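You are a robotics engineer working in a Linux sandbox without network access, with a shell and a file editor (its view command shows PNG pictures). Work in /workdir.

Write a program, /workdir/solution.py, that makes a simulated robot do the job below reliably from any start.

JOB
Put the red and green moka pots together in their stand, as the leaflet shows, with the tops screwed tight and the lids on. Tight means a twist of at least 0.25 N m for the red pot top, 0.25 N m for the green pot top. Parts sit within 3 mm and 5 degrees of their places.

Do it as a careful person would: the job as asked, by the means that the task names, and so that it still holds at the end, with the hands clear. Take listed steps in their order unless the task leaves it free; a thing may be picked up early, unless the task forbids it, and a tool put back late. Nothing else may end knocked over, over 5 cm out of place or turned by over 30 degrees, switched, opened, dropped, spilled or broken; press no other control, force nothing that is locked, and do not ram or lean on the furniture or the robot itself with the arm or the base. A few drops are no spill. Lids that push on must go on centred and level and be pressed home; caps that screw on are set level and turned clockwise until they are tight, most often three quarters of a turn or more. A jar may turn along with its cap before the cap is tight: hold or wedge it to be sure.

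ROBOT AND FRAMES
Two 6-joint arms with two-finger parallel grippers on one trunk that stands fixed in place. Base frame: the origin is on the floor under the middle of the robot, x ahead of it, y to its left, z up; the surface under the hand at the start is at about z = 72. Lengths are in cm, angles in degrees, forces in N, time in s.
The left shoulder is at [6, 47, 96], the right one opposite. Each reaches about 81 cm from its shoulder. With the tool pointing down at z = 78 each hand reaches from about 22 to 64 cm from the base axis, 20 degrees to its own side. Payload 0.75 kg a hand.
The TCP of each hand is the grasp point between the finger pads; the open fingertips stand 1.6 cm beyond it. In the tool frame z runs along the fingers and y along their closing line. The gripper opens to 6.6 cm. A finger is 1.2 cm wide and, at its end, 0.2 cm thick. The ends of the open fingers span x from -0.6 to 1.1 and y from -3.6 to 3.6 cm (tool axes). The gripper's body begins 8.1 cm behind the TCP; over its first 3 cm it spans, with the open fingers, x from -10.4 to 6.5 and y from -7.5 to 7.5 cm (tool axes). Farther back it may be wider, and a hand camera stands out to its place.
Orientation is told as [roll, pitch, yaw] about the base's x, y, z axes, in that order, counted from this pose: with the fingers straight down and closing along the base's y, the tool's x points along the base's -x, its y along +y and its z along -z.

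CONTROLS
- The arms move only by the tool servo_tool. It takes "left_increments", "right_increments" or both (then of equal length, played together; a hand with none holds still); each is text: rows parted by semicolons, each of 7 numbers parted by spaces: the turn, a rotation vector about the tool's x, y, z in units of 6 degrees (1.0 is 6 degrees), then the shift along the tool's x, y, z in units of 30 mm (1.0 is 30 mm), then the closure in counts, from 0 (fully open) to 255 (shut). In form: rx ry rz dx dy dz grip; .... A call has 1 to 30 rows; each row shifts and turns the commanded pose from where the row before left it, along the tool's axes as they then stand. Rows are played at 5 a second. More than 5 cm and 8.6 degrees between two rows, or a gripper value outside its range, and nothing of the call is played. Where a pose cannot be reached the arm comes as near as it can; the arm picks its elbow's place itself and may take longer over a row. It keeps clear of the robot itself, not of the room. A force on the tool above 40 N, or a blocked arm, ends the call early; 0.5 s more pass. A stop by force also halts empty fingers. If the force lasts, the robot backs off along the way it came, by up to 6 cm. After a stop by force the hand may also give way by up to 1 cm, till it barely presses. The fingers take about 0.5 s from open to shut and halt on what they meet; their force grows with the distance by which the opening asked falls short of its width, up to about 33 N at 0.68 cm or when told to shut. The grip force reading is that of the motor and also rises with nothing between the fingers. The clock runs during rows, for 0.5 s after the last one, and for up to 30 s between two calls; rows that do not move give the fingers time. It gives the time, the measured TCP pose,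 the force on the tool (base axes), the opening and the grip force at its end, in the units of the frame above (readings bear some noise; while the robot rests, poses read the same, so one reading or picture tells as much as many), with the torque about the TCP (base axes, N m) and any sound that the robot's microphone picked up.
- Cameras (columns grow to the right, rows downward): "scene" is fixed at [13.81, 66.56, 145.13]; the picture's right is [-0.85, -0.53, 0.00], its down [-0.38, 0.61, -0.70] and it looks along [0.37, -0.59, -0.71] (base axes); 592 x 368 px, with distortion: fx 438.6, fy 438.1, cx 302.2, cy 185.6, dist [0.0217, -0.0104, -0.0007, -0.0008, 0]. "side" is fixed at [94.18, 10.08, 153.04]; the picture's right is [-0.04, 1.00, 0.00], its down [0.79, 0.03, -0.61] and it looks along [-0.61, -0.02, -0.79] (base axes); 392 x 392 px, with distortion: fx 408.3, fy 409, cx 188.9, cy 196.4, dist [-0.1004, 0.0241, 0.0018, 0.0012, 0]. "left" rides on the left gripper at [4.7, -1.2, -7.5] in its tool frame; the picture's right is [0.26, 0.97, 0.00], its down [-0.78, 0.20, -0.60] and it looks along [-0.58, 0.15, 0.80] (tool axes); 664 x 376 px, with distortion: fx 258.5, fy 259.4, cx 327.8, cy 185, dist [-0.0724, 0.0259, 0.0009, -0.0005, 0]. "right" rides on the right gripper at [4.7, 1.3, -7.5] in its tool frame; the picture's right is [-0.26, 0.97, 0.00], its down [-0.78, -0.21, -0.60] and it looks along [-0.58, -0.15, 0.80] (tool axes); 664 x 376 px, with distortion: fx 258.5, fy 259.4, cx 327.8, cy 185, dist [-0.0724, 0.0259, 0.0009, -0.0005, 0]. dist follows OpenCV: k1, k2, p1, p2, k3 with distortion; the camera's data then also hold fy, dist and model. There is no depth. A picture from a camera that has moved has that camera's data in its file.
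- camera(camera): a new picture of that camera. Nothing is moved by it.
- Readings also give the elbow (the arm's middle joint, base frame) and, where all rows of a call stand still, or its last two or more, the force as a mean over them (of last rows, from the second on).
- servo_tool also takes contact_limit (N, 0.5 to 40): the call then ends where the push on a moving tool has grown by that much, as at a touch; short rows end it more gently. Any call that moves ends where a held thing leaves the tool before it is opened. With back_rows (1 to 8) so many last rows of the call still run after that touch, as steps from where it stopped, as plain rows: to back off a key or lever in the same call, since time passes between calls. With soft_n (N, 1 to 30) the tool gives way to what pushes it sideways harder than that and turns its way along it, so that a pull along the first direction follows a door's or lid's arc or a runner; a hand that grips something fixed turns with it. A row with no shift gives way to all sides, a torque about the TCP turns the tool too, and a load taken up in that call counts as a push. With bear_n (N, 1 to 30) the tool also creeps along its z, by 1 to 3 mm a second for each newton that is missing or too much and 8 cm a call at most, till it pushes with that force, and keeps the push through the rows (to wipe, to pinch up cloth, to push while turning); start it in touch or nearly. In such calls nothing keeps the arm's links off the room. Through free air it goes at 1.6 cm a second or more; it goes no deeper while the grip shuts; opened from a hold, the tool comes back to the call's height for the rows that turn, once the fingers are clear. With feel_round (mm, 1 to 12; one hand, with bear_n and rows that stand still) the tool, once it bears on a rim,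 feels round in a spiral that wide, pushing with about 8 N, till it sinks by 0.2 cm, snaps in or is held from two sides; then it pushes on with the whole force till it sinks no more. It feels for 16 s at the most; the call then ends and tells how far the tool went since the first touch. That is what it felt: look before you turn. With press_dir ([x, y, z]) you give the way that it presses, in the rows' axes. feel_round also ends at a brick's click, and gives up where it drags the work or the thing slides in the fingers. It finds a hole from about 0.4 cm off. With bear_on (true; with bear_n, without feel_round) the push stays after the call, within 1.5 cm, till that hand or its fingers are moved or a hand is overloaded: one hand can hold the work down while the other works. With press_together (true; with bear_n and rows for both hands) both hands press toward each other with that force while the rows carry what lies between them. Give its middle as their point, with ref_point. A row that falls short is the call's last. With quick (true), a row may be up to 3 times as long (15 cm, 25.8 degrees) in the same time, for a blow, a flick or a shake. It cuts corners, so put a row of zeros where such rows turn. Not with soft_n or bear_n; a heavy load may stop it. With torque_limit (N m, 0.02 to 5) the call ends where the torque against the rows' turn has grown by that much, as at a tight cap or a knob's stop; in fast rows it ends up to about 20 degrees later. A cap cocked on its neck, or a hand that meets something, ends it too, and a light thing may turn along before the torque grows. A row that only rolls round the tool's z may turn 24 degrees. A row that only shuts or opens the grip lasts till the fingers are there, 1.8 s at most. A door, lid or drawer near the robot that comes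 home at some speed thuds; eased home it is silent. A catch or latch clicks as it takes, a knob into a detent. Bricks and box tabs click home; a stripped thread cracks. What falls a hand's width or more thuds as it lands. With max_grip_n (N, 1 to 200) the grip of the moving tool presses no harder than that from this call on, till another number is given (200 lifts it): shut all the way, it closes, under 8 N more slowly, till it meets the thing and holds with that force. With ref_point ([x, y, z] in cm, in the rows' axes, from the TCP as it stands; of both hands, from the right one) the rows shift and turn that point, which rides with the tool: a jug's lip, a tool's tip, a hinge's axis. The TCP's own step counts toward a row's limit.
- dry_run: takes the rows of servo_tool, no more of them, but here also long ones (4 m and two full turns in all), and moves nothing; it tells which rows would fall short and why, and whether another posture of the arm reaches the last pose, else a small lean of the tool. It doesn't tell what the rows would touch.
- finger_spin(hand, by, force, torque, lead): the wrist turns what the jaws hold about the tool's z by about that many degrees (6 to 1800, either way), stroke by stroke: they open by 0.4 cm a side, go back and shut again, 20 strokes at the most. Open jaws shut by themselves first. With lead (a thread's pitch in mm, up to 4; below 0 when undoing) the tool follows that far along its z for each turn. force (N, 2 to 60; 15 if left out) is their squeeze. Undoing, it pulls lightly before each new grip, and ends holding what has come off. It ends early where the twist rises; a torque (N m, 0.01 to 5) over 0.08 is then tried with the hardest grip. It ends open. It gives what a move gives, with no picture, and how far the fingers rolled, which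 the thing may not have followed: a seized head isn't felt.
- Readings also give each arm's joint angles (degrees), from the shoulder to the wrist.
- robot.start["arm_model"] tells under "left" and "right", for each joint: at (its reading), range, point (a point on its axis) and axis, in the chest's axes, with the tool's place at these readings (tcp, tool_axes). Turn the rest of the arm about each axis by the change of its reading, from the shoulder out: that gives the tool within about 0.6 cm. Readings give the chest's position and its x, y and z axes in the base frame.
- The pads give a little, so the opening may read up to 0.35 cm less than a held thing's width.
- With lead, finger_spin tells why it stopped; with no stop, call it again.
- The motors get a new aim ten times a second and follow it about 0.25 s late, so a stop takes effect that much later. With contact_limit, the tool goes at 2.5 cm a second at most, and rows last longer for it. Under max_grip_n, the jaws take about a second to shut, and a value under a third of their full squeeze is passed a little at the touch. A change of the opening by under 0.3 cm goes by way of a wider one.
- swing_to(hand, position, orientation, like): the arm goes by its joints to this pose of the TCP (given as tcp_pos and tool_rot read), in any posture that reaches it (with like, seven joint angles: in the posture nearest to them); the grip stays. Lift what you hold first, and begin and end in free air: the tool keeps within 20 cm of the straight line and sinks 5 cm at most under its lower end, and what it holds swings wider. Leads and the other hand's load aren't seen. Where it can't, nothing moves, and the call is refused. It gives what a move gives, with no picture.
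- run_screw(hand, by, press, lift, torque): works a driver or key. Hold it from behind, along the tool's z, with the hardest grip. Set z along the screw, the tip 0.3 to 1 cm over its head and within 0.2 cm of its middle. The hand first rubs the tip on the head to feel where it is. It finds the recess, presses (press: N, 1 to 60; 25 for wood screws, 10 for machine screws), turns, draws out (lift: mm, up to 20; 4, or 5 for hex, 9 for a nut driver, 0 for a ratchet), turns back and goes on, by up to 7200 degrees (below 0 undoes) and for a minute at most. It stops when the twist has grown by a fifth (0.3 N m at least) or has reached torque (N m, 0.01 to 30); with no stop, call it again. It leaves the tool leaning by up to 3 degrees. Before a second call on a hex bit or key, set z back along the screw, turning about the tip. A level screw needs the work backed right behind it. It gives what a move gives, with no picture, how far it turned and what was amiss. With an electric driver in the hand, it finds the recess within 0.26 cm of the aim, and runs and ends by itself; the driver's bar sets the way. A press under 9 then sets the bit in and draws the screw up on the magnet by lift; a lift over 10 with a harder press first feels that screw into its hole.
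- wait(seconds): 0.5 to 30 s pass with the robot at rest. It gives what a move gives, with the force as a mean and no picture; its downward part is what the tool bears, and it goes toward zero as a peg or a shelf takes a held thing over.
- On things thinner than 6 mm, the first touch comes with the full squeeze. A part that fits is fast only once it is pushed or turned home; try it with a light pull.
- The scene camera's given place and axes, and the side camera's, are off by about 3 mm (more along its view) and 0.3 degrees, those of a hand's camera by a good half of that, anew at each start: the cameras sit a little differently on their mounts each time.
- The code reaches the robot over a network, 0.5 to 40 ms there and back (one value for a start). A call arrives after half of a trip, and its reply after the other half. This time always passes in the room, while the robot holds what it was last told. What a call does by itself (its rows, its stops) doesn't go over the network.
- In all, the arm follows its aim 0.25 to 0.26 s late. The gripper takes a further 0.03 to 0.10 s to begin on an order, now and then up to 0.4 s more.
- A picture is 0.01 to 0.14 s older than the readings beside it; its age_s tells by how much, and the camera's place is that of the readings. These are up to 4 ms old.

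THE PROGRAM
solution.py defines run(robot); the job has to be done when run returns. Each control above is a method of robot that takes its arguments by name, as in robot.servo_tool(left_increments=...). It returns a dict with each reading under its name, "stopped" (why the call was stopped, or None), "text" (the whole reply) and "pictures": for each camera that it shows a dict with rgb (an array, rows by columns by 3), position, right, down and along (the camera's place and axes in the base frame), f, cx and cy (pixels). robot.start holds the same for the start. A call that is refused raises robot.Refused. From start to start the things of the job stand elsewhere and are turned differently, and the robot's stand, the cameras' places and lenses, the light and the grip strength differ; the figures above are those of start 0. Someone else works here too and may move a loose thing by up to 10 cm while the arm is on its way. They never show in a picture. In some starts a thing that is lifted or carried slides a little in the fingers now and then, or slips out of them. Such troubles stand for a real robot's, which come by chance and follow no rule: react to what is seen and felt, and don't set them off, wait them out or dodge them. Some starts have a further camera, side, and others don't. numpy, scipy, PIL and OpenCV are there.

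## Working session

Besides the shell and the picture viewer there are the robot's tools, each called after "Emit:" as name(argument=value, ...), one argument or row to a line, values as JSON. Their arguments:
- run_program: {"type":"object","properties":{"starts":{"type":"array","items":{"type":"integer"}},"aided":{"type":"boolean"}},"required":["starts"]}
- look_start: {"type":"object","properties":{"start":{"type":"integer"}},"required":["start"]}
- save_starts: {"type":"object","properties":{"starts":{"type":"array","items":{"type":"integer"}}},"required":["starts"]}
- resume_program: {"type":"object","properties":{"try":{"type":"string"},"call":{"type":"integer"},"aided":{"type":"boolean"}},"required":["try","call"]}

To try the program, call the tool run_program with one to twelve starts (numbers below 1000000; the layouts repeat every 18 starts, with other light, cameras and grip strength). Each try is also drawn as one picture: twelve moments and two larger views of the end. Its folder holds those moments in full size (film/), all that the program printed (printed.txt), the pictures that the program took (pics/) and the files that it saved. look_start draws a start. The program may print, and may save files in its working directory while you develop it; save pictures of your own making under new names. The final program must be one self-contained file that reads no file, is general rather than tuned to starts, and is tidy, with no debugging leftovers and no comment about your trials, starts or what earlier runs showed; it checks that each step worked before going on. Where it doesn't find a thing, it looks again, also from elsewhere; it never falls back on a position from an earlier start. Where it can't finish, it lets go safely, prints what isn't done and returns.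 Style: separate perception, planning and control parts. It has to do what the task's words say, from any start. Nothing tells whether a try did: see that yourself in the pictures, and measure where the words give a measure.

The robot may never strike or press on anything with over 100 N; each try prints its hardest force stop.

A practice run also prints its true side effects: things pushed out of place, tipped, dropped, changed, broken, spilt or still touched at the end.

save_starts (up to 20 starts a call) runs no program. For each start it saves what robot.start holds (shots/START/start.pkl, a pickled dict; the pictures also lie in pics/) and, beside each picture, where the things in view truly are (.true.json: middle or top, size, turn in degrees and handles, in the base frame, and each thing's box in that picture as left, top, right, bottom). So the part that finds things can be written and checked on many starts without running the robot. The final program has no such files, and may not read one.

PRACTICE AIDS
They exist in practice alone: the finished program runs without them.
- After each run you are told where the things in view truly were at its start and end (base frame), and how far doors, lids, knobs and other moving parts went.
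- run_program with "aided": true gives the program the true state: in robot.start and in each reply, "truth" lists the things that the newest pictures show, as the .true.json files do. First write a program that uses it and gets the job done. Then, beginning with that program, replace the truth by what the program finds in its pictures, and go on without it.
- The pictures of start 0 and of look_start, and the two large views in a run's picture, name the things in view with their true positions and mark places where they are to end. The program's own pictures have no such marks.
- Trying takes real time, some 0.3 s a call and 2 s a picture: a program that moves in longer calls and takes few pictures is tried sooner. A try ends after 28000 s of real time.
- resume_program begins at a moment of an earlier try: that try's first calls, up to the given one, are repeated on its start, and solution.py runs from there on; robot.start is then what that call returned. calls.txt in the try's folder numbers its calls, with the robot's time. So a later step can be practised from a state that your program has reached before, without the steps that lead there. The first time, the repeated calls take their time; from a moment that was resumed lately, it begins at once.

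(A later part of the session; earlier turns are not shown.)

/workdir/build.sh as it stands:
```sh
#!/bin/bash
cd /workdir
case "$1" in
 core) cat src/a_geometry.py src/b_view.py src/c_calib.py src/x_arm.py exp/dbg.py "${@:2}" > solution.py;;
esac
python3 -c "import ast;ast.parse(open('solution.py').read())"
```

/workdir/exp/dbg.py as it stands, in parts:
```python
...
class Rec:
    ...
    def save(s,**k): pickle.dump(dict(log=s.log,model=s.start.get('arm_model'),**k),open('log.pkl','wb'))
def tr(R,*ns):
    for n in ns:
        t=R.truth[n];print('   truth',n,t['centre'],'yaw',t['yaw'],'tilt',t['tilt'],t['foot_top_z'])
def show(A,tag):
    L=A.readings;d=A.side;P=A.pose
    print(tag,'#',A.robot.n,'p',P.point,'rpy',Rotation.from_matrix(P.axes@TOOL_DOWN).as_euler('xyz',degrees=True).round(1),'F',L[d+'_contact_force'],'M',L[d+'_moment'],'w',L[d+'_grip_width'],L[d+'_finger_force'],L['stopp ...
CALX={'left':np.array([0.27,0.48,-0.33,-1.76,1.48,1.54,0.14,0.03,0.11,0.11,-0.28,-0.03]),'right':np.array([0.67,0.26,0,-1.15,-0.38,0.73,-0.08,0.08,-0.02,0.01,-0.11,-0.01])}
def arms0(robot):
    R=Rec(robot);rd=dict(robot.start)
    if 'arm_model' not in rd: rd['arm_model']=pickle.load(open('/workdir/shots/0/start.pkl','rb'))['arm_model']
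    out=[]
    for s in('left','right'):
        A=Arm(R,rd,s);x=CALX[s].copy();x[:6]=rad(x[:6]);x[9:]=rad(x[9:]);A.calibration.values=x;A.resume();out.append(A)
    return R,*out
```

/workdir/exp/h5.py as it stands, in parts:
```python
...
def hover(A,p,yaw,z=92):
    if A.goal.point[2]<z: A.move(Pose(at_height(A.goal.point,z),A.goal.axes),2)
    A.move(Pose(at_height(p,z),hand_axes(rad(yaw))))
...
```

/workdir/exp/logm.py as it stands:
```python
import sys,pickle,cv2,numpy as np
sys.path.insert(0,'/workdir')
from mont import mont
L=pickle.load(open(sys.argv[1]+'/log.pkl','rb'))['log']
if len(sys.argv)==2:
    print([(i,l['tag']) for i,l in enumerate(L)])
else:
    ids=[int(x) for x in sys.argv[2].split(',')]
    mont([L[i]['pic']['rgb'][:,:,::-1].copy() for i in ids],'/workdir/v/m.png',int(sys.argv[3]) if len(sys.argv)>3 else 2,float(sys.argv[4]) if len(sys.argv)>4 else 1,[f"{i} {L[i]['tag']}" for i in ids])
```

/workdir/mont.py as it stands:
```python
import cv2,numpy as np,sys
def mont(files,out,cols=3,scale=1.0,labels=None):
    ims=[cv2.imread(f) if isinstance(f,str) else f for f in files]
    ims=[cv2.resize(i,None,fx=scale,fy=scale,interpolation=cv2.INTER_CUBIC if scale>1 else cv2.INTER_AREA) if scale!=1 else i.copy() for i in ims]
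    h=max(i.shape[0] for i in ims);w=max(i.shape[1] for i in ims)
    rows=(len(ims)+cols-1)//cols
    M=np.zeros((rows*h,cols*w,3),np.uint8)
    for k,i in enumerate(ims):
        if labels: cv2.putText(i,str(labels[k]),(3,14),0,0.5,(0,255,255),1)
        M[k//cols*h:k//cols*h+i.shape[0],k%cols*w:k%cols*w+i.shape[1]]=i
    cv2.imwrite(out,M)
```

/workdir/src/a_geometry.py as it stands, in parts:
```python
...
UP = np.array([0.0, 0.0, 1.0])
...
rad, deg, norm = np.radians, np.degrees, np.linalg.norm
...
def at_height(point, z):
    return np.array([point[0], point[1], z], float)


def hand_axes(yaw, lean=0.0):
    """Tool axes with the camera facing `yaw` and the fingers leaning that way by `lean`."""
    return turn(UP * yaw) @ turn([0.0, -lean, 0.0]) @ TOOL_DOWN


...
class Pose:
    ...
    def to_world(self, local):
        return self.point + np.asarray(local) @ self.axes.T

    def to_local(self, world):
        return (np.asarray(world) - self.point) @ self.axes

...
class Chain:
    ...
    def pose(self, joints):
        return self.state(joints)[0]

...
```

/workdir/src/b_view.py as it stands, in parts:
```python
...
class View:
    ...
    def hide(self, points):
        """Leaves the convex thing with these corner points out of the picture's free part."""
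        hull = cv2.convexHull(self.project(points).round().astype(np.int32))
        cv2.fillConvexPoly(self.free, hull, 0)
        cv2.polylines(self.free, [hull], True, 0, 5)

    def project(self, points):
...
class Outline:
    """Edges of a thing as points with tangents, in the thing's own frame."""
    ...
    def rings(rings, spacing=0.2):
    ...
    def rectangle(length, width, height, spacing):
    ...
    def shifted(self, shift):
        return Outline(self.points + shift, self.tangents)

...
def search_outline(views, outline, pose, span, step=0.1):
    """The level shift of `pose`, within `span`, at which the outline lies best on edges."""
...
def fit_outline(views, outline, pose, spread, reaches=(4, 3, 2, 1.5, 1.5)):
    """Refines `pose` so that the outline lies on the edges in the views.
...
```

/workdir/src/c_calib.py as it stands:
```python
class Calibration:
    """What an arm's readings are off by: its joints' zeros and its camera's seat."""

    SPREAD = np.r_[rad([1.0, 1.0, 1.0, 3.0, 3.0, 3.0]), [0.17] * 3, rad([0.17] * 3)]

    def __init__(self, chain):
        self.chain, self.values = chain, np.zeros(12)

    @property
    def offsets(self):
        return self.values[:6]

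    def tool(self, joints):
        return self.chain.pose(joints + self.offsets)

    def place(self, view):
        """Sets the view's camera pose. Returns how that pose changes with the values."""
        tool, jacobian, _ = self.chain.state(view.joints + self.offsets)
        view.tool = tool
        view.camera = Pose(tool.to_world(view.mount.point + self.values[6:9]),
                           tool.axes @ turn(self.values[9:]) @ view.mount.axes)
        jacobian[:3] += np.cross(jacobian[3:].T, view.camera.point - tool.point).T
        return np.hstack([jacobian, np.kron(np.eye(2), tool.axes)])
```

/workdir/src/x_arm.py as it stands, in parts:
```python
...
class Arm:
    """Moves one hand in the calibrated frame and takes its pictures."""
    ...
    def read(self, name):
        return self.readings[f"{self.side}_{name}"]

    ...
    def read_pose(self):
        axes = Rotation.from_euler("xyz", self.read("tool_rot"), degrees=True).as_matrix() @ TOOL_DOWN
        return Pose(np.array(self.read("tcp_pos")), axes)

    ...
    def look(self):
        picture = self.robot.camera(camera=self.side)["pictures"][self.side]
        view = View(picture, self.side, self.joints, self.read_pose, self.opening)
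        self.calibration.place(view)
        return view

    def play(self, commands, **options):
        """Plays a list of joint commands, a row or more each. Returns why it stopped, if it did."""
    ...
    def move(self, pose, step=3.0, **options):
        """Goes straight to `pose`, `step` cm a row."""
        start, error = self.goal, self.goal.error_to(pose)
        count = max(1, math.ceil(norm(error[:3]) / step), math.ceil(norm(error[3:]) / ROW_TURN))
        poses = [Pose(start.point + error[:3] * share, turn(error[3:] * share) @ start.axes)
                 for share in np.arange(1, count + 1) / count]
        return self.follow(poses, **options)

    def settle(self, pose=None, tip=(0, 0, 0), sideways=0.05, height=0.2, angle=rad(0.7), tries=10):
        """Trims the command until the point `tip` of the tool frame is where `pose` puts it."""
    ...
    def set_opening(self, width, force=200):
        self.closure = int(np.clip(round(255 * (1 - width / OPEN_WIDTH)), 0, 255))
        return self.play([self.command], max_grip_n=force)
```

```bash
cd /workdir; d=$(ls -d runs/* | tail -1); cut -c1-180 $d/printed.txt | head -48
```

```text
  stand [44.61  9.42 73.09] -89.61 sup 0.73 seen 0.65 [44.9, 9.1, 74.4] -90.0
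  find boiler pre [32.99 22.98 73.23] sup 0.72 seen 1.00
  find boiler near [32.98 23.   73.22] sup 0.78 seen 1.00
False
grip boiler # 34 p [32.9  23.05 77.98] rpy [  0.    0.2 -39.6] F [-1.7, 1.6, 1.6] M [0.11, 0.16, 0.05] w 5.89 20.1  
  find boiler gripped [33.07 23.02 73.2 ] sup 0.74 seen 0.82
  local [-0.17  0.08  4.77]
  find boiler held [44.54 15.38 76.91] sup 0.77 seen 0.82
  local [-0.14  0.07  4.78]
  stand [44.51  9.39 73.1 ] -89.43 sup 0.83 seen 0.22 [44.9, 9.1, 74.4] -90.0
at mouth # 75 p [44.25 15.46 80.26] rpy [  0.    0.2 -29.7] F [-2.1, 1.2, 0.3] M [-0.13, -0.15, 0.02] w 5.89 20.0  
down # 76 p [44.25 15.47 79.41] rpy [  0.    0.4 -29.7] F [-0.7, 0.2, 0.7] M [-0.26, -0.16, 0.02] w 5.89 19.5 stopped in row 10 (left hand): the force on the tool changed by as muc
  foot [-0.07  0.09  1.53]
down # 77 p [44.24 15.48 79.42] rpy [  0.1   0.5 -29.7] F [-0.6, 0.8, -0.6] M [-0.25, -0.09, 0.08] w 5.89 19.7 stopped in row 2 (left hand): the force on the tool changed by as muc
  foot [-0.08  0.11  1.55]
  find boiler placed [44.78 15.4  74.04] sup 0.50 seen 1.00
   truth large boiler [44.7, 15.1, 77.8] yaw -80.0 tilt 0 [74.7, 80.9]
   truth pot stand [44.9, 9.1, 74.4] yaw -90.0 tilt 0 [73.2, 75.6]
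  find funnel pre [57.36 33.27 73.19] sup 0.89 seen 1.00
  find funnel near [57.34 33.25 73.19] sup 0.85 seen 1.00
True
grip funnel # 107 p [57.28 33.31 79.36] rpy [ -0.1  -0.2 -15. ] F [-3.8, 0.2, 3.1] M [-0.06, -0.18, 0.0] w 4.65 9.9  
  find funnel gripped [57.34 33.32 73.16] sup 0.76 seen 0.79
  local [-0.03  0.03  6.2 ]
  find funnel held [44.81 15.44 82.27] sup 0.55 seen 0.78
  local [-0.02  0.06  6.02]
  stand [44.6   9.41 73.08] -89.07 sup 0.59 seen 0.70 [44.9, 9.1, 74.4] -90.0
funnel in # 135 p [44.6  15.3  82.31] rpy [ -0.2   0.  -30.3] F [-8.4, 2.9, 9.2] M [0.05, -0.23, -0.02] w 4.55 9.9  
  find funnel placed [44.61 15.42 75.69] sup 0.38 seen 1.00
   truth large filled funnel [45.7, 14.8, 79.8] yaw -175.0 tilt 28 [76.0, 83.6]
   truth large boiler [45.0, 15.0, 77.8] yaw -76.0 tilt 0 [74.7, 80.9]
  find gasket pre [33.16  4.8  73.14] sup 0.86 seen 1.00
  find gasket near [33.15  4.81 73.15] sup 0.85 seen 1.00
False
grip gasket # 155 p [33.17  4.75 74.82] rpy [ -0.   -0.4 -60. ] F [1.5, -2.1, 3.5] M [-0.03, -0.05, -0.03] w 5.24 10.2  
  find gasket gripped [33.15  4.81 73.1 ] sup 0.83 seen 0.84
  local [0.07 0.02 1.73]
  find gasket held [44.61 15.46 84.84] sup 0.76 seen 0.85
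  local [0.07 0.05 1.67]
gasket over # 179 p [44.44 15.52 84.98] rpy [  0.1   0.5 -30.2] F [-9.7, 8.0, 0.4] M [-0.1, -0.19, -0.05] w 5.24 9.8  
down # 180 p [44.64 15.37 84.39] rpy [  0.1   0.1 -30.1] F [0.3, 0.7, 0.1] M [-0.19, -0.1, 0.03] w 5.24 9.9 stopped in row 9 (left hand): the force on the tool changed by as much a
  foot [-0.    0.03 -0.79]
  find gasket placed [43.83 16.07 83.08] sup 0.31 seen 0.94
   truth large gasket [44.5, 15.2, 82.1] yaw -61.0 tilt 27 [80.1, 84.2]
  find plate pre [55.48 23.54 73.69] sup 0.77 seen 1.00
  find plate near [55.54 23.53 73.65] sup 0.96 seen 1.00
False
grip plate # 215 p [55.67 23.43 75.68] rpy [ -0.   -0.2 -24.9] F [-5.6, 2.4, 1.5] M [0.02, -0.16, 0.0] w 1.1 10.1  
```

```bash
cd /workdir; python3 exp/logm.py runs/009_start0;python3 exp/logm.py runs/009_start0 7,10,11,12,13,14; sed -n 100,128p runs/009_start0/trace.txt | cut -c1-230
```

```text
[(0, 'stand'), (1, 'check'), (2, 'boiler pre'), (3, 'boiler near'), (4, 'boiler gripped'), (5, 'boiler held'), (6, 'stand'), (7, 'boiler placed'), (8, 'check'), (9, 'funnel pre'), (10, 'funnel near'), (11, 'funnel gripped'), (12, 'funnel held'), (13, 'stand'), (14, 'funnel placed'), (15, 'check'), (16, 'gasket pre'), (17, 'gasket near'), (18, 'gasket gripped'), (19, 'gasket held'), (20, 'gasket placed'), (21, 'check'), (22, 'plate pre'), (23, 'plate near'), (24, 'plate gripped'), (25, 'plate held'), (26, 'plate placed'), (27, 'check'), (28, 'top pre'), (29, 'top near'), (30, 'top gripped'), (31, 'top held')]
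112 servo_tool left rows 1 {} p [44.9, 14.92, 88.84] rot [-2.0, -1.7, -31.0] F [3.0, -2.1, 3.2] M [0.17, 0.15, -0.06] w 4.65 9.9 []
113 servo_tool left rows 1 {} p [44.85, 14.91, 88.57] rot [-2.1, -1.8, -30.6] F [3.6, -1.7, 3.2] M [0.17, 0.12, -0.06] w 4.65 10.2 []
115 servo_tool left rows 1 {} p [44.74, 14.89, 88.23] rot [-2.0, -1.3, -30.6] F [-2.4, 2.1, 1.2] M [-0.1, -0.11, 0.01] w 4.65 9.7 []
116 servo_tool left rows 1 {} p [44.67, 14.95, 87.95] rot [-1.9, -1.0, -30.6] F [-8.1, 6.5, -0.4] M [-0.16, -0.15, 0.0] w 4.65 9.8 []
117 servo_tool left rows 1 {} p [44.7, 14.86, 87.88] rot [-1.9, -1.0, -30.5] F [-4.7, 3.4, -0.2] M [0.05, 0.12, -0.06] w 4.65 9.7 []
118 servo_tool left rows 1 {} p [44.78, 14.81, 87.89] rot [-1.9, -1.3, -30.9] F [-5.4, 3.3, 0.2] M [0.12, 0.14, -0.03] w 4.65 9.8 []
119 servo_tool left rows 1 {} p [44.79, 14.8, 87.9] rot [-1.9, -1.4, -30.9] F [-8.6, 7.3, -0.9] M [-0.1, -0.01, 0.03] w 4.65 9.5 []
120 servo_tool left rows 1 {} p [44.81, 14.79, 87.92] rot [-1.9, -1.4, -30.6] F [-5.5, 4.7, -0.9] M [0.01, 0.05, -0.01] w 4.65 10.5 []
121 servo_tool left rows 1 {} p [44.82, 14.78, 87.93] rot [-1.9, -1.4, -30.6] F [-2.8, 2.2, -0.2] M [-0.04, -0.03, 0.0] w 4.65 9.5 []
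122 servo_tool left rows 1 {} p [44.83, 14.78, 87.94] rot [-1.9, -1.4, -30.6] F [-5.0, 2.6, -2.7] M [-0.11, -0.18, -0.01] w 4.65 9.8 []
123 servo_tool left rows 1 {} p [44.81, 14.79, 87.96] rot [-1.9, -1.3, -30.6] F [-5.9, 4.2, -2.6] M [-0.16, -0.19, -0.01] w 4.65 9.7 []
124 servo_tool left rows 1 {} p [44.84, 14.81, 87.97] rot [-1.9, -1.3, -30.6] F [-4.5, 2.3, -3.3] M [-0.15, -0.14, 0.02] w 4.65 10.2 []
126 servo_tool left rows 4 {} p [45.26, 14.64, 85.72] rot [-1.8, -2.2, -30.4] F [3.5, -2.1, 3.2] M [0.04, 0.18, 0.05] w 4.65 9.3 []
127 servo_tool left rows 1 {'contact_limit': 8} p [45.28, 14.63, 84.8] rot [-1.8, -2.3, -30.4] F [3.0, -2.7, 3.8] M [0.09, 0.21, 0.03] w 4.65 10.0 []
128 servo_tool left rows 1 {} p [45.03, 14.8, 84.14] rot [-1.8, -1.8, -30.4] F [3.9, -3.0, 5.2] M [0.12, 0.15, -0.01] w 4.68 10.2 []
129 servo_tool left rows 1 {} p [44.96, 14.84, 83.98] rot [-1.7, -1.6, -30.4] F [1.6, -1.9, 4.8] M [0.0, 0.03, -0.02] w 4.65 9.9 []
130 servo_tool left rows 1 {} p [44.84, 14.85, 83.82] rot [-1.7, -1.5, -30.5] F [2.4, -1.7, 7.3] M [0.17, 0.14, -0.03] w 4.65 9.5 []
131 servo_tool left rows 2 {'contact_limit': 8} p [44.84, 14.76, 83.51] rot [-1.8, -1.9, -30.5] F [0.7, -1.5, 10.1] M [0.25, 0.19, -0.07] w 4.65 10.1 []
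132 servo_tool left rows 1 {} p [44.79, 14.74, 83.02] rot [-1.8, -1.8, -30.5] F [-6.3, 2.1, 10.1] M [0.0, -0.04, 0.0] w 4.68 11.1 []
133 servo_tool left rows 1 {} p [44.72, 14.75, 82.59] rot [-1.8, -1.4, -30.6] F [-0.9, -1.0, 12.3] M [0.16, 0.17, 0.02] w 4.51 9.4 []
134 servo_tool left rows 1 {} p [44.73, 14.77, 82.59] rot [-1.9, -1.4, -30.7] F [-4.0, 0.7, 10.3] M [0.15, 0.02, -0.09] w 4.55 10.1 []
135 servo_tool left rows 1 {} p [44.75, 14.79, 82.59] rot [-2.0, -1.4, -30.7] F [-8.4, 2.9, 9.2] M [0.05, -0.23, -0.02] w 4.55 9.9 []
136 servo_tool left rows 1 {'max_grip_n': 200} p [44.74, 14.77, 82.62] rot [-2.0, -1.4, -30.7] F [5.1, -3.1, 0.4] M [0.07, 0.2, 0.03] w 6.59 0.1 []
137 servo_tool left rows 3 {} p [44.22, 15.33, 83.94] rot [-1.5, 0.4, -30.8] F [4.4, -4.6, -4.5] M [-0.08, -0.21, 0.04] w 6.59 0.1 []
139 servo_tool left rows 4 {} p [44.14, 15.34, 90.76] rot [-1.6, 0.9, -30.8] F [-1.7, 1.9, -6.3] M [-0.09, -0.18, 0.02] w 6.59 0.1 []
140 servo_tool left rows 6 {} p [32.87, 4.74, 92.29] rot [-1.5, -1.1, -60.7] F [-5.6, 8.4, -2.1] M [-0.03, 0.05, 0.06] w 6.59 0.1 []
141 servo_tool left rows 6 {} p [33.31, 4.12, 79.7] rot [-1.2, -2.4, -60.8] F [2.8, -4.0, 3.9] M [0.2, 0.07, -0.03] w 6.59 0.0 []
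144 servo_tool left rows 2 {} p [33.25, 4.19, 78.6] rot [-1.2, -2.4, -60.8] F [1.4, -2.9, 4.1] M [0.21, 0.03, -0.01] w 6.59 0.0 []
145 servo_tool left rows 1 {} p [33.13, 4.38, 77.94] rot [-1.2, -1.6, -60.4] F [-1.1, 2.1, 3.3] M [0.1, 0.08, 0.0] w 6.59 0.1 []
```

View /workdir/v/m.png

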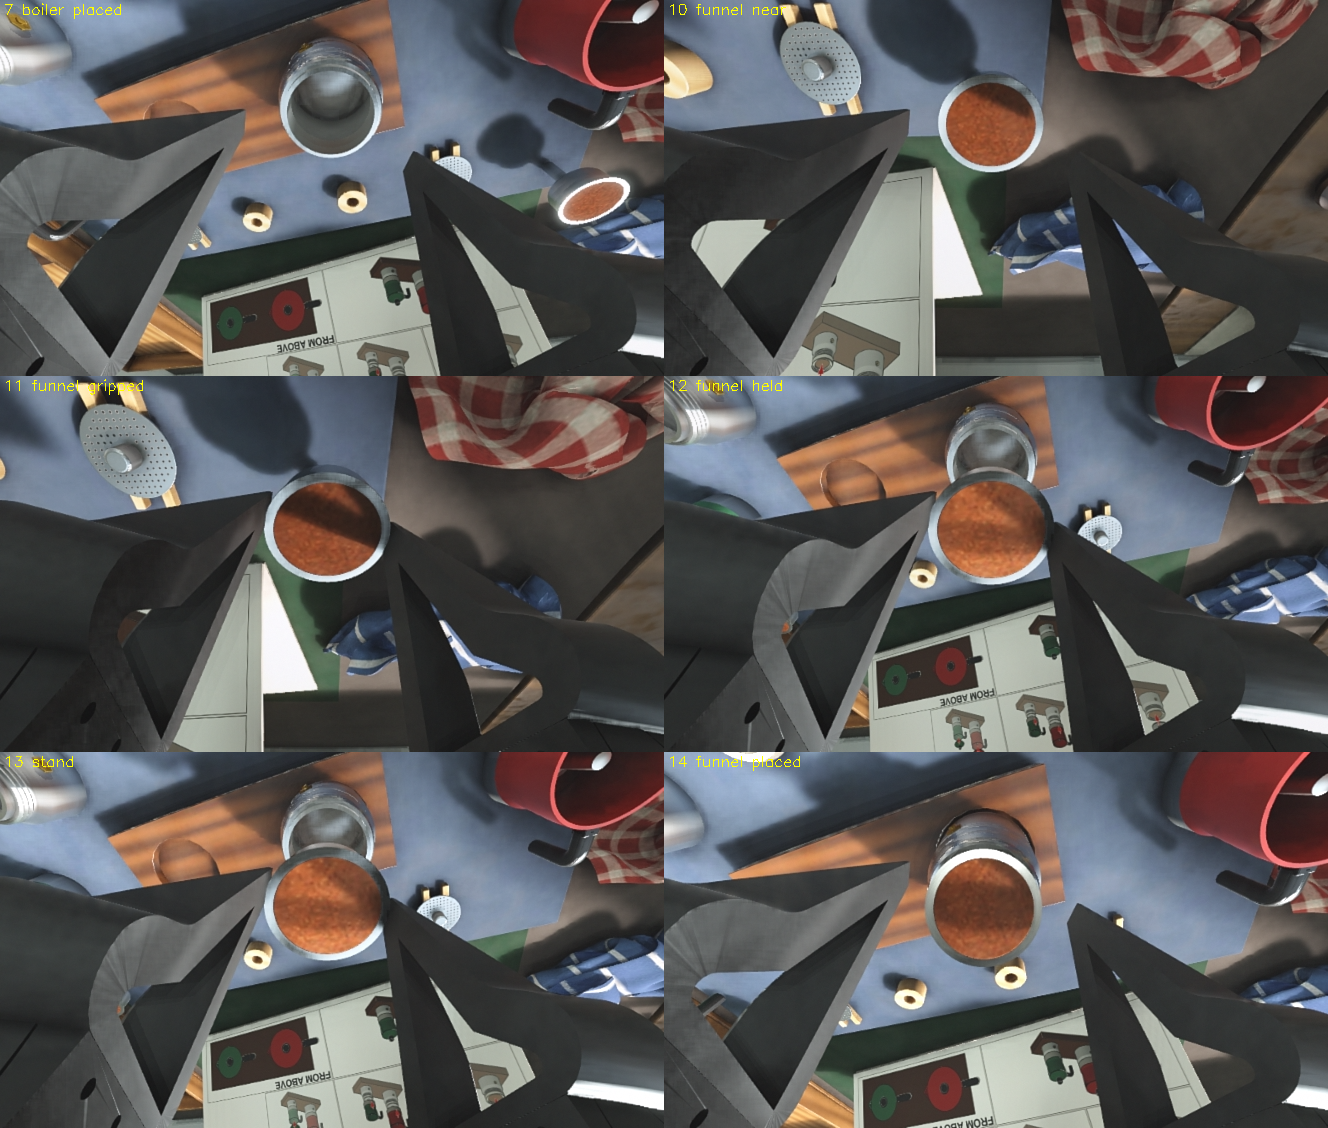

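```bash
cd /workdir; cat > exp/off.py <<'E'
"""offline: load the core + a log, rebuild views"""
import sys,pickle
sys.path.insert(0,'/workdir')
from mont import mont
exec(''.join(open('/workdir/'+f).read() for f in ['src/a_geometry.py','src/b_view.py','src/c_calib.py','src/x_arm.py','exp/dbg.py','exp/h5.py']))
class Fake:
    def __init__(s,l): s.l=l
    def camera(s,camera): return {'pictures':{camera:s.l['pic']}}
def view_of(l,model,cal=None):
    rd=dict(l['read']);rd['arm_model']=model
    A=Arm(Fake(l),rd,l['cam']);x=CALX[l['cam']].copy();x[:6]=rad(x[:6]);x[9:]=rad(x[9:]);A.calibration.values=x if cal is None else cal
    return A.look()
def load(run):
    D=pickle.load(open(f'/workdir/runs/{run}/log.pkl','rb'));m=D['model'] or pickle.load(open('/workdir/shots/0/start.pkl','rb'))['arm_model']
    return D['log'],m
def draw(v,outl,pose,scale=3,crop=None,half=110):
    im=cv2.resize(v.rgb[:,:,::-1],None,fx=scale,fy=scale,interpolation=cv2.INTER_CUBIC)
    px=v.project(pose.to_world(outl.points))
    for p in px: cv2.circle(im,tuple(((p+.5)*scale-.5).round().astype(int)),1,(0,255,0),-1)
    c=(px.mean(0) if crop is None else np.array(crop))*scale
    im=cv2.copyMakeBorder(im,*[half*scale]*4,cv2.BORDER_CONSTANT);c=c.astype(int)
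    return im[c[1]:c[1]+2*half*scale,c[0]:c[0]+2*half*scale]
E
cat > /tmp/t.py <<'E'
exec(open('/workdir/exp/off.py').read())
ims=[]
for run,ids in(('009_start0',(11,12,13)),('008_start0',(14,15)),('007_start0',None)):
    L,m=load(run)
    if ids is None: ids=[i for i,l in enumerate(L) if l['tag'] in('funnel gripped','funnel held')]
    for i in ids:
        v=view_of(L[i],m);o=Outline.rings([(2.4,0),(2.02,0)])
        P=Pose(v.tool.to_world([0,0,.95]),np.eye(3))
        f=fit_outline([v],o,P,[1,1,1,.3,.3,1e-3],(6,5,4,3,2,1.5,1.5))
        print(run,i,v.tool.to_local(f.pose.point),deg(np.arcsin(v.tool.axes.T@f.pose.axes[:,2]))[:2],f.support,L[i]['truth']['large filled funnel']['tilt'])
        ims.append(draw(v,o,f.pose,2,half=85))
mont(ims,'/workdir/v/m.png',4)
E
python3 /tmp/t.py
```

```text
009_start0 11 [0.   0.03 0.86] [-0.73  0.87] 0.7757009345794392 1
009_start0 12 [-0.09  0.05  0.89] [2.81 0.18] 0.7102803738317757 4
009_start0 13 [-0.06  0.04  0.88] [ 2.23 -0.09] 0.7570093457943925 4
008_start0 14 [-0.11  0.03  0.84] [-0.72  1.96] 0.7636363636363637 2
008_start0 15 [-0.12  0.04  0.92] [0.46 0.64] 0.7522935779816514 2
007_start0 11 [-0.13  0.03  0.94] [-0.16  1.06] 0.8165137614678899 1
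007_start0 12 [-0.13  0.02  0.95] [1.6  0.39] 0.7247706422018348 3
```

View /workdir/v/m.png

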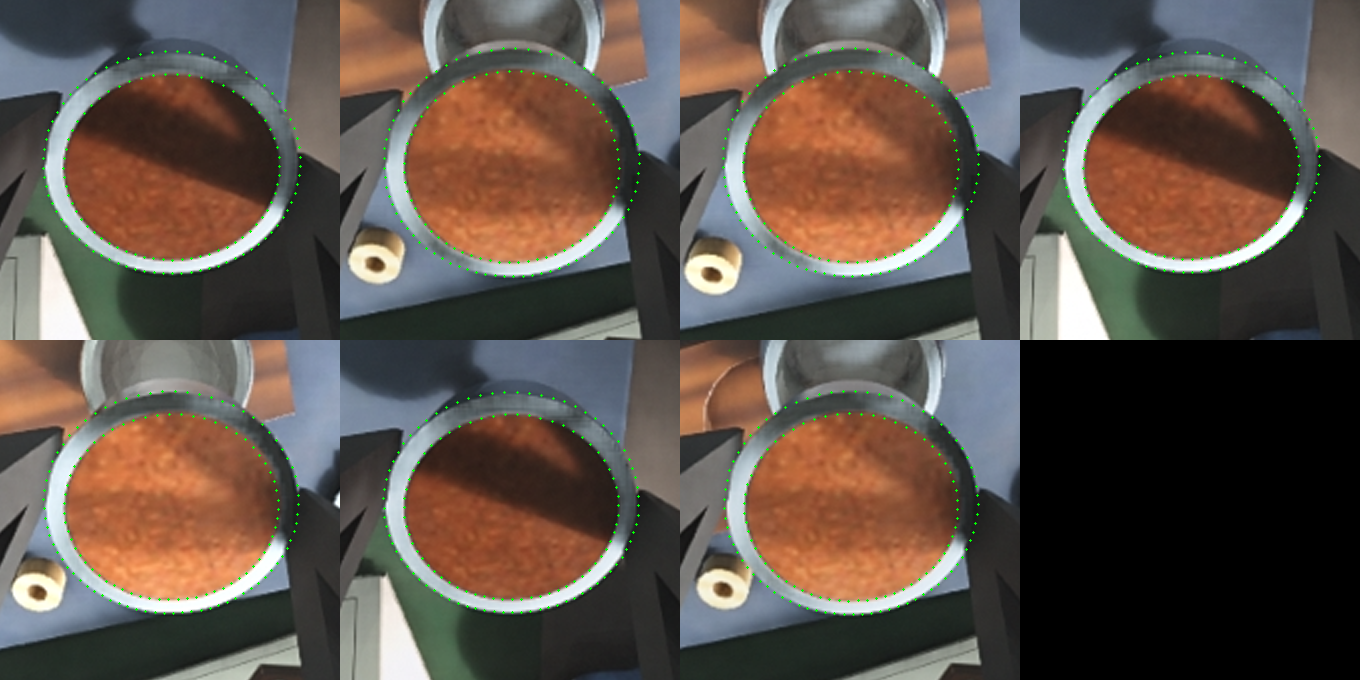

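```bash
cd /workdir; cat exp/e2.py exp/e3.py exp/a2.py exp/a3.py; ls runs/00[235]*
```

```text
def run(robot):
    W=World(robot);rng=np.random.default_rng(1)
    b=np.array(W.truth['moka parts board']['centre'])
    for A,O in ((W.L,W.Rr),(W.Rr,W.L)):
        sg=1 if O.side=='left' else -1
        p=np.array([32,sg*45,104.]);O.go(p,O.ori(p))
        n=0
        while n<(30 if A.side=='left' else 16):
            p=np.array([b[0]+rng.uniform(-18,8),b[1]+rng.uniform(-27,25),rng.uniform(87,100)])
            tilt=rng.uniform(-25,15) if n%2 else 0;roll=rng.uniform(-70,70)
            if n%5==4: roll=rng.uniform(-130,130)
            R=A.ori(p,tilt,roll);wr=p-20*R[:,2]
            if np.linalg.norm(wr-A.kin.sh)>58.5 or np.linalg.norm((wr-A.kin.sh)[:2])<26: continue
            cam=p+R@[4.7,0,-7.5];al=R@[-.58,0,.8];hit=cam+al*(73-cam[2])/al[2]
            if abs(hit[0]-b[0])>18 or abs(hit[1]-b[1])>25: continue
            n+=1
            # go by way of roll 0
            pm=(A.cp+p)/2
            if np.linalg.norm((pm-A.kin.sh)[:2])<26: pm[0]+=8
            A.play(A.rows(pm,A.ori(pm))+A.rows(p,R)+['0 0 0 0 0 0 0']*2)
            W.pic(A.side,'cal')
            if n%6==0:
                for k in range(3):
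                    A.go(A.cp+rng.normal(0,.6,3),hold=2);W.pic(A.side,'small')
            else:
                for k in range(2):
                    A.go(A.cp+rng.normal(0,.3,3),hold=k*2)
    W.save()
def run(robot):
    W=World(robot);A=W.L;k=A.kin
    np.set_printoptions(precision=2,suppress=True,linewidth=200)
    for p in ([44,5,86.],[32,22,86.]):
        p=np.array(p);R=A.ori(p)
        A.go(p+[0,0,8],R);A.go(p,R,hold=2)
        q0=k.ik(p,R,A.q)
        def rep(tag):
            qm=k.ik(A.p,A.R,A.q);print(tag,np.degrees(qm-q0))
        rep('arr')
        for i in range(2): W.call('wait',seconds=1.0);rep('wait')
        for i in range(2): A.setgrip(0);rep('zero')
        for d in list(np.arange(.25,1.01,.25))+list(np.arange(.75,-2.1,-.25))+list(np.arange(-1.75,.6,.25)):
            sc=np.array([.5,1,1,.6,.6,.6])
            pp,RR=k.fk(q0+np.radians(d*sc));A.go(pp,RR);rep('%5.2f'%d)
    W.save()
import sys;sys.path.insert(0,'exp')
from lib1 import *
np.set_printoptions(precision=2,suppress=True,linewidth=200)
D=pickle.load(open('runs/004_start0/log.pkl','rb'))
K={s:Kin(D['model'][s]) for s in('left','right')}
prev={}
for i,m in enumerate(D['moves'][:48]):
    k=K[m['side']]
    qm=k.ik(m['p'],m['R'],m['q']);qc=k.ik(m['cp'],m['cR'],m['q'])
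    d=np.degrees(qc-prev.get(m['side'],qc));prev[m['side']]=qc
    print(i,m['n'],'dp',m['p']-m['cp'],'dq',np.degrees(qm-qc),'step',d, 'ik-q',np.abs(np.degrees(qm-m['q'])).max().round(2))
from vis import *
from scipy.optimize import least_squares
def grav(k,q):
    p,R,J,P,A=k.fk(q,True)
    pts=[(P[1]+P[2])/2,(P[2]+P[4])/2,P[4]+8*R[:,2]];ms=[.8,.8,.9];last=[1,2,5]
    t=np.zeros(6)
    for x,m,l in zip(pts,ms,last):
        for j in range(l+1): t[j]+=A[j]@np.cross((x-P[j])/100,[0,0,-9.8*m])
    return t
for run in ['004_start0','004_start2','004_start5']:
  D=pickle.load(open(f'runs/{run}/log.pkl','rb'));PO=pickle.load(open(f'runs/{run}/poses.pkl','rb'))
  for side in('left','right'):
    k=Kin(D['model'][side]);S=[]
    for l,(c,R,info) in zip(D['log'],PO):
        if l['cam']!=side: continue
        m=D['moves'][l['move']];cam=Cam(l['pic']);q=k.ik(m['p'],m['R'],m['q']);qc=k.ik(m['cp'],m['cR'],m['q'])
        p,Rt,J,_,_=k.fk(q,True);J=J.copy();J[:3]+=np.cross(J[3:].T,cam.c-p).T
        y=np.r_[c-cam.c,rvec(R@cam.R.T)]
        C=info['cov']+np.diag([.03**2]*3+[np.radians(.05)**2]*3)
        B=np.zeros((6,6));B[:3,:3]=cam.R;B[3:,3:]=cam.R
        S.append((y,np.linalg.cholesky(np.linalg.inv(C)).T,J,B,grav(k,q),np.degrees(qc-q),p-cam.c))
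    for name,use in (('off',[]),('off+grav',['g']),('off+grav+bl',['g','b']),('all+base',['g','b','w'])):
        A=[];Y=[];raw=[]
        for y,Wt,J,B,g,e,_ in S:
            Jd=J*np.pi/180
            cols=[Jd,B*np.r_[[1]*3,[np.pi/180]*3]]
            if 'g' in use: cols.append((Jd*g)[:,[1,2,4]])
            if 'b' in use: cols.append(Jd*np.tanh(e/.15))
            if 'w' in use:
                Wb=np.eye(6)*np.r_[[1]*3,[np.pi/180]*3];cols.append(Wb)
            X=np.hstack(cols);raw.append(X);A.append(Wt@X);Y.append(Wt@y)
        A=np.array(A);Y=np.array(Y);n=A.shape[2];pr=np.ones(n)/2;pr[6:9]=1/.15;pr[9:12]=1/.2
        w=np.ones(len(A))
        for it in range(8):
            x=np.linalg.lstsq(np.vstack([(A*w[:,None,None]).reshape(-1,n),np.diag(pr)]),np.r_[(Y*w[:,None]).ravel(),np.zeros(n)],rcond=None)[0]
            r=np.linalg.norm(A@x-Y,axis=1);w=1/np.sqrt(1+(r/4)**2)
        E=np.array([s[0]-X@x for s,X in zip(S,raw)]);Et=E[:,:3]+np.cross(E[:,3:],np.array([s[6] for s in S]))
        print(run[-6:],side,name,'chi',np.median(r).round(1),'tcp',np.median(np.abs(Et),0)*1.48,'rot',np.degrees(np.median(np.abs(E[:,3:]),0))*1.48)
        if name=='off+grav+bl' or name=='off': print('      q',x[:6],'cam',x[6:12],x[12:15],x[15:])
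runs/002_start4:
pics

runs/003_start0:
calls.txt
film
film.png
log.pkl
pics
printed.txt
solution.py

runs/005_start0:
calls.txt
film
film.png
log.pkl
pics
printed.txt
solution.py
```

```bash
cd /workdir; head -34 runs/005_start0/printed.txt; cat exp/e4.py | head -30
```

```text
arr [ 0.03  0.63 -1.3   0.    0.57 -0.01]
wait [ 0.04  0.58 -1.13 -0.    0.45  0.  ]
wait [ 0.02  0.6  -1.07 -0.    0.47 -0.02]
zero [ 0.03  0.59 -1.01 -0.    0.42 -0.01]
zero [ 0.02  0.57 -0.95 -0.    0.38 -0.02]
 0.25 [ 0.04  0.61 -0.65 -0.    0.53 -0.  ]
 0.50 [ 0.23  0.67 -0.12  0.1   0.25  0.18]
 0.75 [ 0.32  0.67 -0.13  0.41  0.76  0.23]
 1.00 [0.47 0.74 0.08 0.52 0.78 0.36]
 0.75 [ 0.45  0.93 -0.13  0.52  0.9   0.35]
 0.50 [0.46 0.82 0.09 0.42 0.69 0.37]
 0.25 [ 0.36  0.84 -0.28  0.31  0.94  0.28]
 0.00 [ 0.16  0.81 -0.89  0.3   0.78  0.08]
-0.25 [ 0.07  0.87 -1.22 -0.1   0.25 -0.05]
-0.50 [-0.02  0.79 -1.06 -0.2   0.07 -0.13]
-0.75 [-0.13  0.82 -1.67 -0.4   0.14 -0.21]
-1.00 [-0.35  0.81 -1.98 -0.4   0.37 -0.43]
-1.25 [-0.37  0.79 -1.99 -0.6  -0.11 -0.42]
-1.50 [-0.52  0.67 -2.22 -0.79 -0.06 -0.54]
-1.75 [-0.69  0.57 -2.52 -0.86 -0.47 -1.19]
-2.00 [-0.91  0.46 -2.62 -0.94 -0.46 -1.4 ]
-1.75 [-0.9   0.24 -2.61 -0.94 -0.46 -1.39]
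-1.50 [-0.83  0.27 -2.69 -0.94 -0.4  -1.32]
-1.25 [-0.76  0.23 -2.1  -0.67 -0.54 -0.79]
-1.00 [-0.64  0.2  -1.9  -0.59  0.09 -0.69]
-0.75 [-0.48  0.3  -1.38 -0.39 -0.13 -0.56]
-0.50 [-0.39  0.28 -1.32 -0.19  0.04 -0.5 ]
-0.25 [-0.27  0.25 -0.73 -0.2  -0.12 -0.38]
 0.00 [-0.17  0.27 -0.46 -0.1   0.09 -0.29]
 0.25 [-0.01  0.3  -0.36 -0.1   0.56 -0.13]
 0.50 [ 0.13  0.29  0.01  0.2   0.4  -0.03]
arr [-0.03 -0.45 -0.93  0.25  0.48 -0.2 ]
wait [-0.03 -0.47 -0.81  0.25  0.38 -0.2 ]
wait [-0.01 -0.44 -0.76  0.25  0.4  -0.18]
def run(robot):
    W=world(robot);A=W.L;B=W.Rr
    meet=np.array([36,6,101.]);u=meet-B.kin.sh;u[2]=0;u/=np.linalg.norm(u)
    def park(): p=meet-u*25;B.move(p,B.ori(p,20))
    park()
    for n,gz,yaw in [('large boiler',79.4,-40),('large filled funnel',79.5,-15),('large gasket',74.95,-60),('large filter plate',75.9,-25),('red pot top',80.6,0),('red pot lid',76.9,-30)]:
        c=axis(W,n);p=np.array([c[0],c[1],gz+GAUGE[2]]);R=rpy2R([0,0,yaw]);up=np.array([0,0,1.])
        A.grip=0
        A.move([p[0],p[1],92],R);A.move(p+3.5*up);print(n,A.settle(ztol=.4));W.pic('left',n+' pre')
        A.move(p+.4*up,keep=True,step=1);A.goal=(p,R);print(A.settle());W.pic('left',n+' at')
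        A.setgrip(255,max_grip_n=12);A.tshow('grip')
        A.move([p[0],p[1],92],step=2);W.pic('left',n+' held');tr(W,n);A.tshow('lift')
        A.move(meet,rpy2R([0,0,-30]))
        zc=meet[2]-(gz-W.robot.start['truth'][[t['name'] for t in W.robot.start['truth']].index(n)]['centre'][2])
        for tilt,dz in((54,0),(75,-3.5)):
            q=meet-u*(8 if tilt<60 else 7);q[2]=zc+dz;B.move(q,B.ori(q,tilt),hold=2);W.pic('right',n+' side')
        park()
        A.move([p[0],p[1],92],R);A.move(p+1*up);A.settle(ztol=.4);A.move(p+.3*up,keep=True,step=1);A.goal=(p,R);print(A.settle())
        A.setgrip(0);A.move([p[0],p[1],92],step=2);W.pic('left',n+' back');tr(W,n)
    W.save()
```

```bash
cd /workdir; cat >> exp/h5.py <<'E'
STAND=Outline.rectangle(21,8.4,2.4,.3)+Outline.rings([(3.07,2.4)]).shifted([-6,0,0])+Outline.rings([(2.67,2.4)]).shifted([6,0,0])
OFF=np.array([-.33,.32,-.1])
def cyl(p,r,h): return p+Outline.rings([(r,0),(r,h)],.6).points
def ring(v,rings,p,zs=.02,span=.5,tilt=.005,tag=''):
    o=Outline.rings(rings);P=Pose(np.array(p,float),np.eye(3))
    if span: P=search_outline([v],o,P,span)
    f=fit_outline([v],o,P,[1,1,zs,tilt,tilt,1e-3]);print('  ring',tag,f.pose.point,'tilt',deg(f.pose.axes[:2,2]),'sup %.2f seen %.2f'%(f.support,f.seen));return f.pose
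def tc(R,n): return np.array(R.truth[n]['centre'])+OFF
E
cat > exp/e7.py <<'E'
def run(robot):
    R,A,B=arms0(robot);yaw=-30;A.closure=255;ax=hand_axes(rad(yaw))
    RIM=80.8
    hover(A,[44.5,15.4],yaw,92);A.move(Pose(np.array([44.5,15.4,88.5]),ax),1.5,rest=1)
    R.tag='funnel held';v=A.look()
    F=ring(v,[(2.4,0),(2.02,0)],v.tool.to_world([0,0,.9]),.2,0,.05,'funnel');loc=v.tool.to_local(F.point)
    v.hide(cyl(F.point-UP*2,2.45,2))
    c=ring(v,[(2.4,0),(2.17,0)],[44.5,15.4,RIM],tag='rim').point;print(tc(R,'large boiler'))
    def goal(h,d=(0,0,0)): return Pose(c+UP*h+d-ax@loc,ax)
    A.move(goal(4),1,keep_trim=True);A.settle(tip=loc,height=.3)
    A.move(goal(2.6),.5,keep_trim=True);print(A.settle(tip=loc,height=.15))
    for h in (2.2,2.0,1.8,1.6,1.4,1.2,1.0,.8):
        A.move(goal(h),.2,keep_trim=True);R.tag='h%.1f'%h;v=A.look()
        show(A,'h%.1f'%h);print('    err',A.pose.to_world(loc)-c)
        ring(v,[(2.4,0),(2.02,0)],v.tool.to_world(loc),.2,0,.1,'funnel');tr(R,'large filled funnel','large boiler')
    A.set_opening(6.6);A.move(Pose(at_height(c,85),ax),rest=2);R.tag='placed';v=A.look();ring(v,[(2.4,0),(2.02,0)],c+UP*.1,.2,0,.1,'funnel');tr(R,'large filled funnel','large boiler')
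    R.save()
E
./build.sh core exp/h5.py exp/e7.py
```

```text
(no output)
```

Emit:
resume_program(
  try="runs/009_start0",
  call=108,
  aided=true,
)

```text
start 0: the program ran to its end; ended at 121 s after 41 calls; force stops 0; side effects: none; picture: runs/010_start0/film.png
truly, at the start (base frame, cm): pot stand middle [44.9, 9.1, 74.4], turned -90.0 degrees; large boiler middle [33.3, 22.7, 76.3], turned -90.0 degrees; large filled funnel middle [57.7, 32.9, 75.9], turned -165.0 degrees; large gasket middle [33.4, 4.5, 73.6], turned -90.0 degrees; large filter plate middle [55.8, 23.1, 74.5], turned -90.0 degrees; red pot lid middle [31.0, 32.5, 74.7], turned -89.0 degrees; small boiler middle [36.0, -4.4, 75.9], turned -176.0 degrees; small filled funnel middle [55.4, -13.8, 75.5], turned 5.0 degrees; small gasket middle [33.3, 13.5, 73.6], turned -90.0 degrees; small filter plate middle [55.9, -4.9, 74.5], turned -90.0 degrees; green pot lid middle [35.3, -14.2, 74.7], turned 121.0 degrees; red pot top middle [45.8, 30.1, 76.9], turned -180.0 degrees; green pot top middle [46.1, -11.9, 76.4], turned -180.0 degrees; moka parts board middle [44.4, 9.1, 73.4], turned -90.0 degrees; walnut divider middle [37.7, -32.5, 73.0], turned -90.0 degrees; walnut divider middle [55.0, -32.5, 73.0], turned -90.0 degrees
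truly, at the end (base frame, cm): pot stand middle [44.8, 9.1, 74.4], turned -90.0 degrees; large boiler middle [44.7, 15.2, 77.8], turned -81.0 degrees; large filled funnel middle [44.7, 15.1, 78.4], turned -171.0 degrees; large gasket middle [33.4, 4.5, 73.6], turned -90.0 degrees; large filter plate middle [55.8, 23.1, 74.5], turned -90.0 degrees; red pot lid middle [31.0, 32.5, 74.7], turned -89.0 degrees; small boiler middle [36.0, -4.4, 75.9], turned -176.0 degrees; small filled funnel middle [55.4, -13.8, 75.5], turned 5.0 degrees; small gasket middle [33.3, 13.5, 73.6], turned -90.0 degrees; small filter plate middle [55.9, -4.9, 74.5], turned -90.0 degrees; green pot lid middle [35.3, -14.2, 74.7], turned 121.0 degrees; red pot top middle [45.8, 30.1, 76.9], turned -180.0 degrees; green pot top middle [46.1, -11.9, 76.4], turned -180.0 degrees; moka parts board middle [44.4, 9.1, 73.4], turned -90.0 degrees; walnut divider middle [37.7, -32.5, 73.0], turned -90.0 degrees; red napkin middle [51.1, 44.3, 73.6]
[45.0, 15.0, 80.7] yaw -179.0 tilt 4 [77.8, 83.6]
   truth large boiler [44.7, 15.2, 77.8] yaw -81.0 tilt 0 [74.7, 80.9]
h1.8 # 28 p [44.57 15.5  84.3 ] rpy [ -0.2  -0.6 -30. ] F [-2.1, 1.5, 2.0] M [0.12, 0.19, -0.01] w 4.68 9.7  
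    err [ 0.28 -0.2   2.59]
  ring funnel [44.58 15.5  83.43] tilt [-1.14  2.81] sup 0.67 seen 0.79
   truth large filled funnel [45.0, 15.0, 80.7] yaw -179.0 tilt 4 [77.8, 83.6]
   truth large boiler [44.7, 15.2, 77.8] yaw -81.0 tilt 0 [74.7, 80.9]
h1.6 # 30 p [44.69 15.37 84.31] rpy [ -0.2  -1.1 -30. ] F [1.4, -0.4, 2.5] M [0.16, 0.16, 0.0] w 4.68 9.6  
    err [ 0.4  -0.33  2.6 ]
  ring funnel [44.72 15.38 83.43] tilt [-1.39  3.16] sup 0.71 seen 0.79
   truth large filled funnel [45.2, 14.9, 80.7] yaw -179.0 tilt 4 [77.8, 83.6]
   truth large boiler [44.7, 15.2, 77.8] yaw -81.0 tilt 0 [74.7, 80.9]
h1.4 # 32 p [44.74 15.35 84.17] rpy [ -0.2  -1.2 -30. ] F [1.9, -1.3, 2.6] M [0.16, 0.17, 0.0] w 4.68 9.5  
    err [ 0.45 -0.36  2.46]
  ring funnel [44.79 15.35 83.29] tilt [-1.44  3.15] sup 0.66 seen 0.80
   truth large filled funnel [45.2, 14.8, 80.5] yaw -179.0 tilt 4 [77.6, 83.5]
   truth large boiler [44.7, 15.2, 77.8] yaw -81.0 tilt 0 [74.7, 80.9]
h1.2 # 34 p [44.74 15.34 84.  ] rpy [ -0.2  -1.2 -30. ] F [3.0, -1.7, 3.8] M [0.13, 0.15, -0.01] w 4.68 10.0  
    err [ 0.45 -0.37  2.29]
  ring funnel [44.78 15.35 83.12] tilt [-1.37  3.  ] sup 0.63 seen 0.79
   truth large filled funnel [45.2, 14.8, 80.4] yaw -179.0 tilt 4 [77.5, 83.3]
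   truth large boiler [44.7, 15.2, 77.8] yaw -81.0 tilt 0 [74.7, 80.9]
h1.0 # 36 p [44.77 15.34 83.9 ] rpy [ -0.3  -1.3 -30. ] F [2.3, -1.8, 4.6] M [0.11, 0.17, 0.01] w 4.68 10.2  
    err [ 0.48 -0.37  2.19]
  ring funnel [44.82 15.34 83.01] tilt [-1.72  3.03] sup 0.68 seen 0.79
   truth large filled funnel [45.3, 14.8, 80.3] yaw -179.0 tilt 5 [77.4, 83.2]
   truth large boiler [44.7, 15.1, 77.8] yaw -81.0 tilt 0 [74.7, 80.9]
h0.8 # 38 p [44.72 15.37 83.72] rpy [ -0.2  -1.2 -30. ] F [-2.5, 2.3, 4.7] M [0.11, 0.07, -0.01] w 4.68 9.5  
    err [ 0.43 -0.34  2.01]
  ring funnel [44.76 15.36 82.84] tilt [-3.25  3.51] sup 0.76 seen 0.79
   truth large filled funnel [45.3, 14.8, 80.1] yaw -179.0 tilt 7 [77.1, 83.2]
   truth large boiler [44.8, 15.1, 77.9] yaw -81.0 tilt 2 [74.6, 81.2]
  ring funnel [44.41 15.64 80.81] tilt [ 2.13 -0.71] sup 0.34 seen 1.00
   truth large filled funnel [44.7, 15.1, 78.4] yaw -171.0 tilt 0 [75.7, 81.0]
   truth large boiler [44.7, 15.2, 77.8] yaw -81.0 tilt 0 [74.7, 80.9]
```

```bash
cd /workdir; d=$(ls -d runs/* | tail -1); cut -c1-180 $d/printed.txt | head -24
```

```text
  ring funnel [44.9  15.6  87.81] tilt [-1.43  1.14] sup 0.69 seen 0.79
  ring rim [44.36 15.68 80.8 ] tilt [0. 0.] sup 0.49 seen 0.49
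[44.37 15.52 77.7 ]
False
h2.2 # 24 p [44.38 15.64 84.34] rpy [ -0.1  -0.  -30. ] F [-4.4, 3.4, 0.0] M [0.18, 0.15, -0.02] w 4.68 10.3  
    err [ 0.08 -0.06  2.62]
  ring funnel [44.44 15.65 83.45] tilt [-0.64  2.48] sup 0.67 seen 0.78
   truth large filled funnel [44.9, 15.2, 80.7] yaw -180.0 tilt 3 [77.9, 83.6]
   truth large boiler [44.7, 15.2, 77.8] yaw -81.0 tilt 0 [74.7, 80.9]
h2.0 # 26 p [44.54 15.53 84.32] rpy [ -0.1  -0.5 -30. ] F [0.4, -0.8, 1.3] M [0.14, 0.21, 0.03] w 4.68 9.7  
    err [ 0.25 -0.16  2.61]
  ring funnel [44.55 15.52 83.44] tilt [-0.93  2.55] sup 0.68 seen 0.79
   truth large filled funnel [45.0, 15.0, 80.7] yaw -179.0 tilt 4 [77.8, 83.6]
   truth large boiler [44.7, 15.2, 77.8] yaw -81.0 tilt 0 [74.7, 80.9]
h1.8 # 28 p [44.57 15.5  84.3 ] rpy [ -0.2  -0.6 -30. ] F [-2.1, 1.5, 2.0] M [0.12, 0.19, -0.01] w 4.68 9.7  
    err [ 0.28 -0.2   2.59]
  ring funnel [44.58 15.5  83.43] tilt [-1.14  2.81] sup 0.67 seen 0.79
   truth large filled funnel [45.0, 15.0, 80.7] yaw -179.0 tilt 4 [77.8, 83.6]
   truth large boiler [44.7, 15.2, 77.8] yaw -81.0 tilt 0 [74.7, 80.9]
h1.6 # 30 p [44.69 15.37 84.31] rpy [ -0.2  -1.1 -30. ] F [1.4, -0.4, 2.5] M [0.16, 0.16, 0.0] w 4.68 9.6  
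    err [ 0.4  -0.33  2.6 ]
  ring funnel [44.72 15.38 83.43] tilt [-1.39  3.16] sup 0.71 seen 0.79
   truth large filled funnel [45.2, 14.9, 80.7] yaw -179.0 tilt 4 [77.8, 83.6]
   truth large boiler [44.7, 15.2, 77.8] yaw -81.0 tilt 0 [74.7, 80.9]
```

```bash
cd /workdir; cat > exp/e8.py <<'E'
def run(robot):
    R,A,B=arms0(robot);rng=np.random.default_rng(0);D=[]
    B.move(Pose(np.array([30,-40,100.]),hand_axes(rad(20))))
    def rec(tag): D.append(dict(tag=tag,c=A.command.copy(),q=A.joints,r=np.array(A.read('joint angles')),F=A.read('contact_force'),M=A.read('moment'),p=A.read_pose.point,t=A.readings['time_s']))
    for k,p in enumerate(([44.6,15.4,87.],[46,2,87.],[33,28,87.])):
        hover(A,p,-30,95);A.move(Pose(np.array(p),hand_axes(rad(-30))));rec((k,'arr'))
        c0=A.command.copy()
        for i in range(8): A.play([A.command+rad(.002)*(-1)**i]);rec((k,'tiny'))
        for j in (0,1,2,4) if k<2 else (1,2):
            amp={0:.8,1:1.,2:1.6,4:1.}[j];lo=-3.4 if j==1 else -amp;st=.2 if j in(1,2) else .1333
            for d in list(np.arange(0,amp,st))+list(np.arange(amp,lo,-st))+list(np.arange(lo,amp*.7,st))+[0]:
                c=c0.copy();c[j]+=rad(d);A.play([c]);rec((k,j))
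    R.save(D=D)
E
./build.sh core exp/h5.py exp/e8.py
```

```text
(no output)
```

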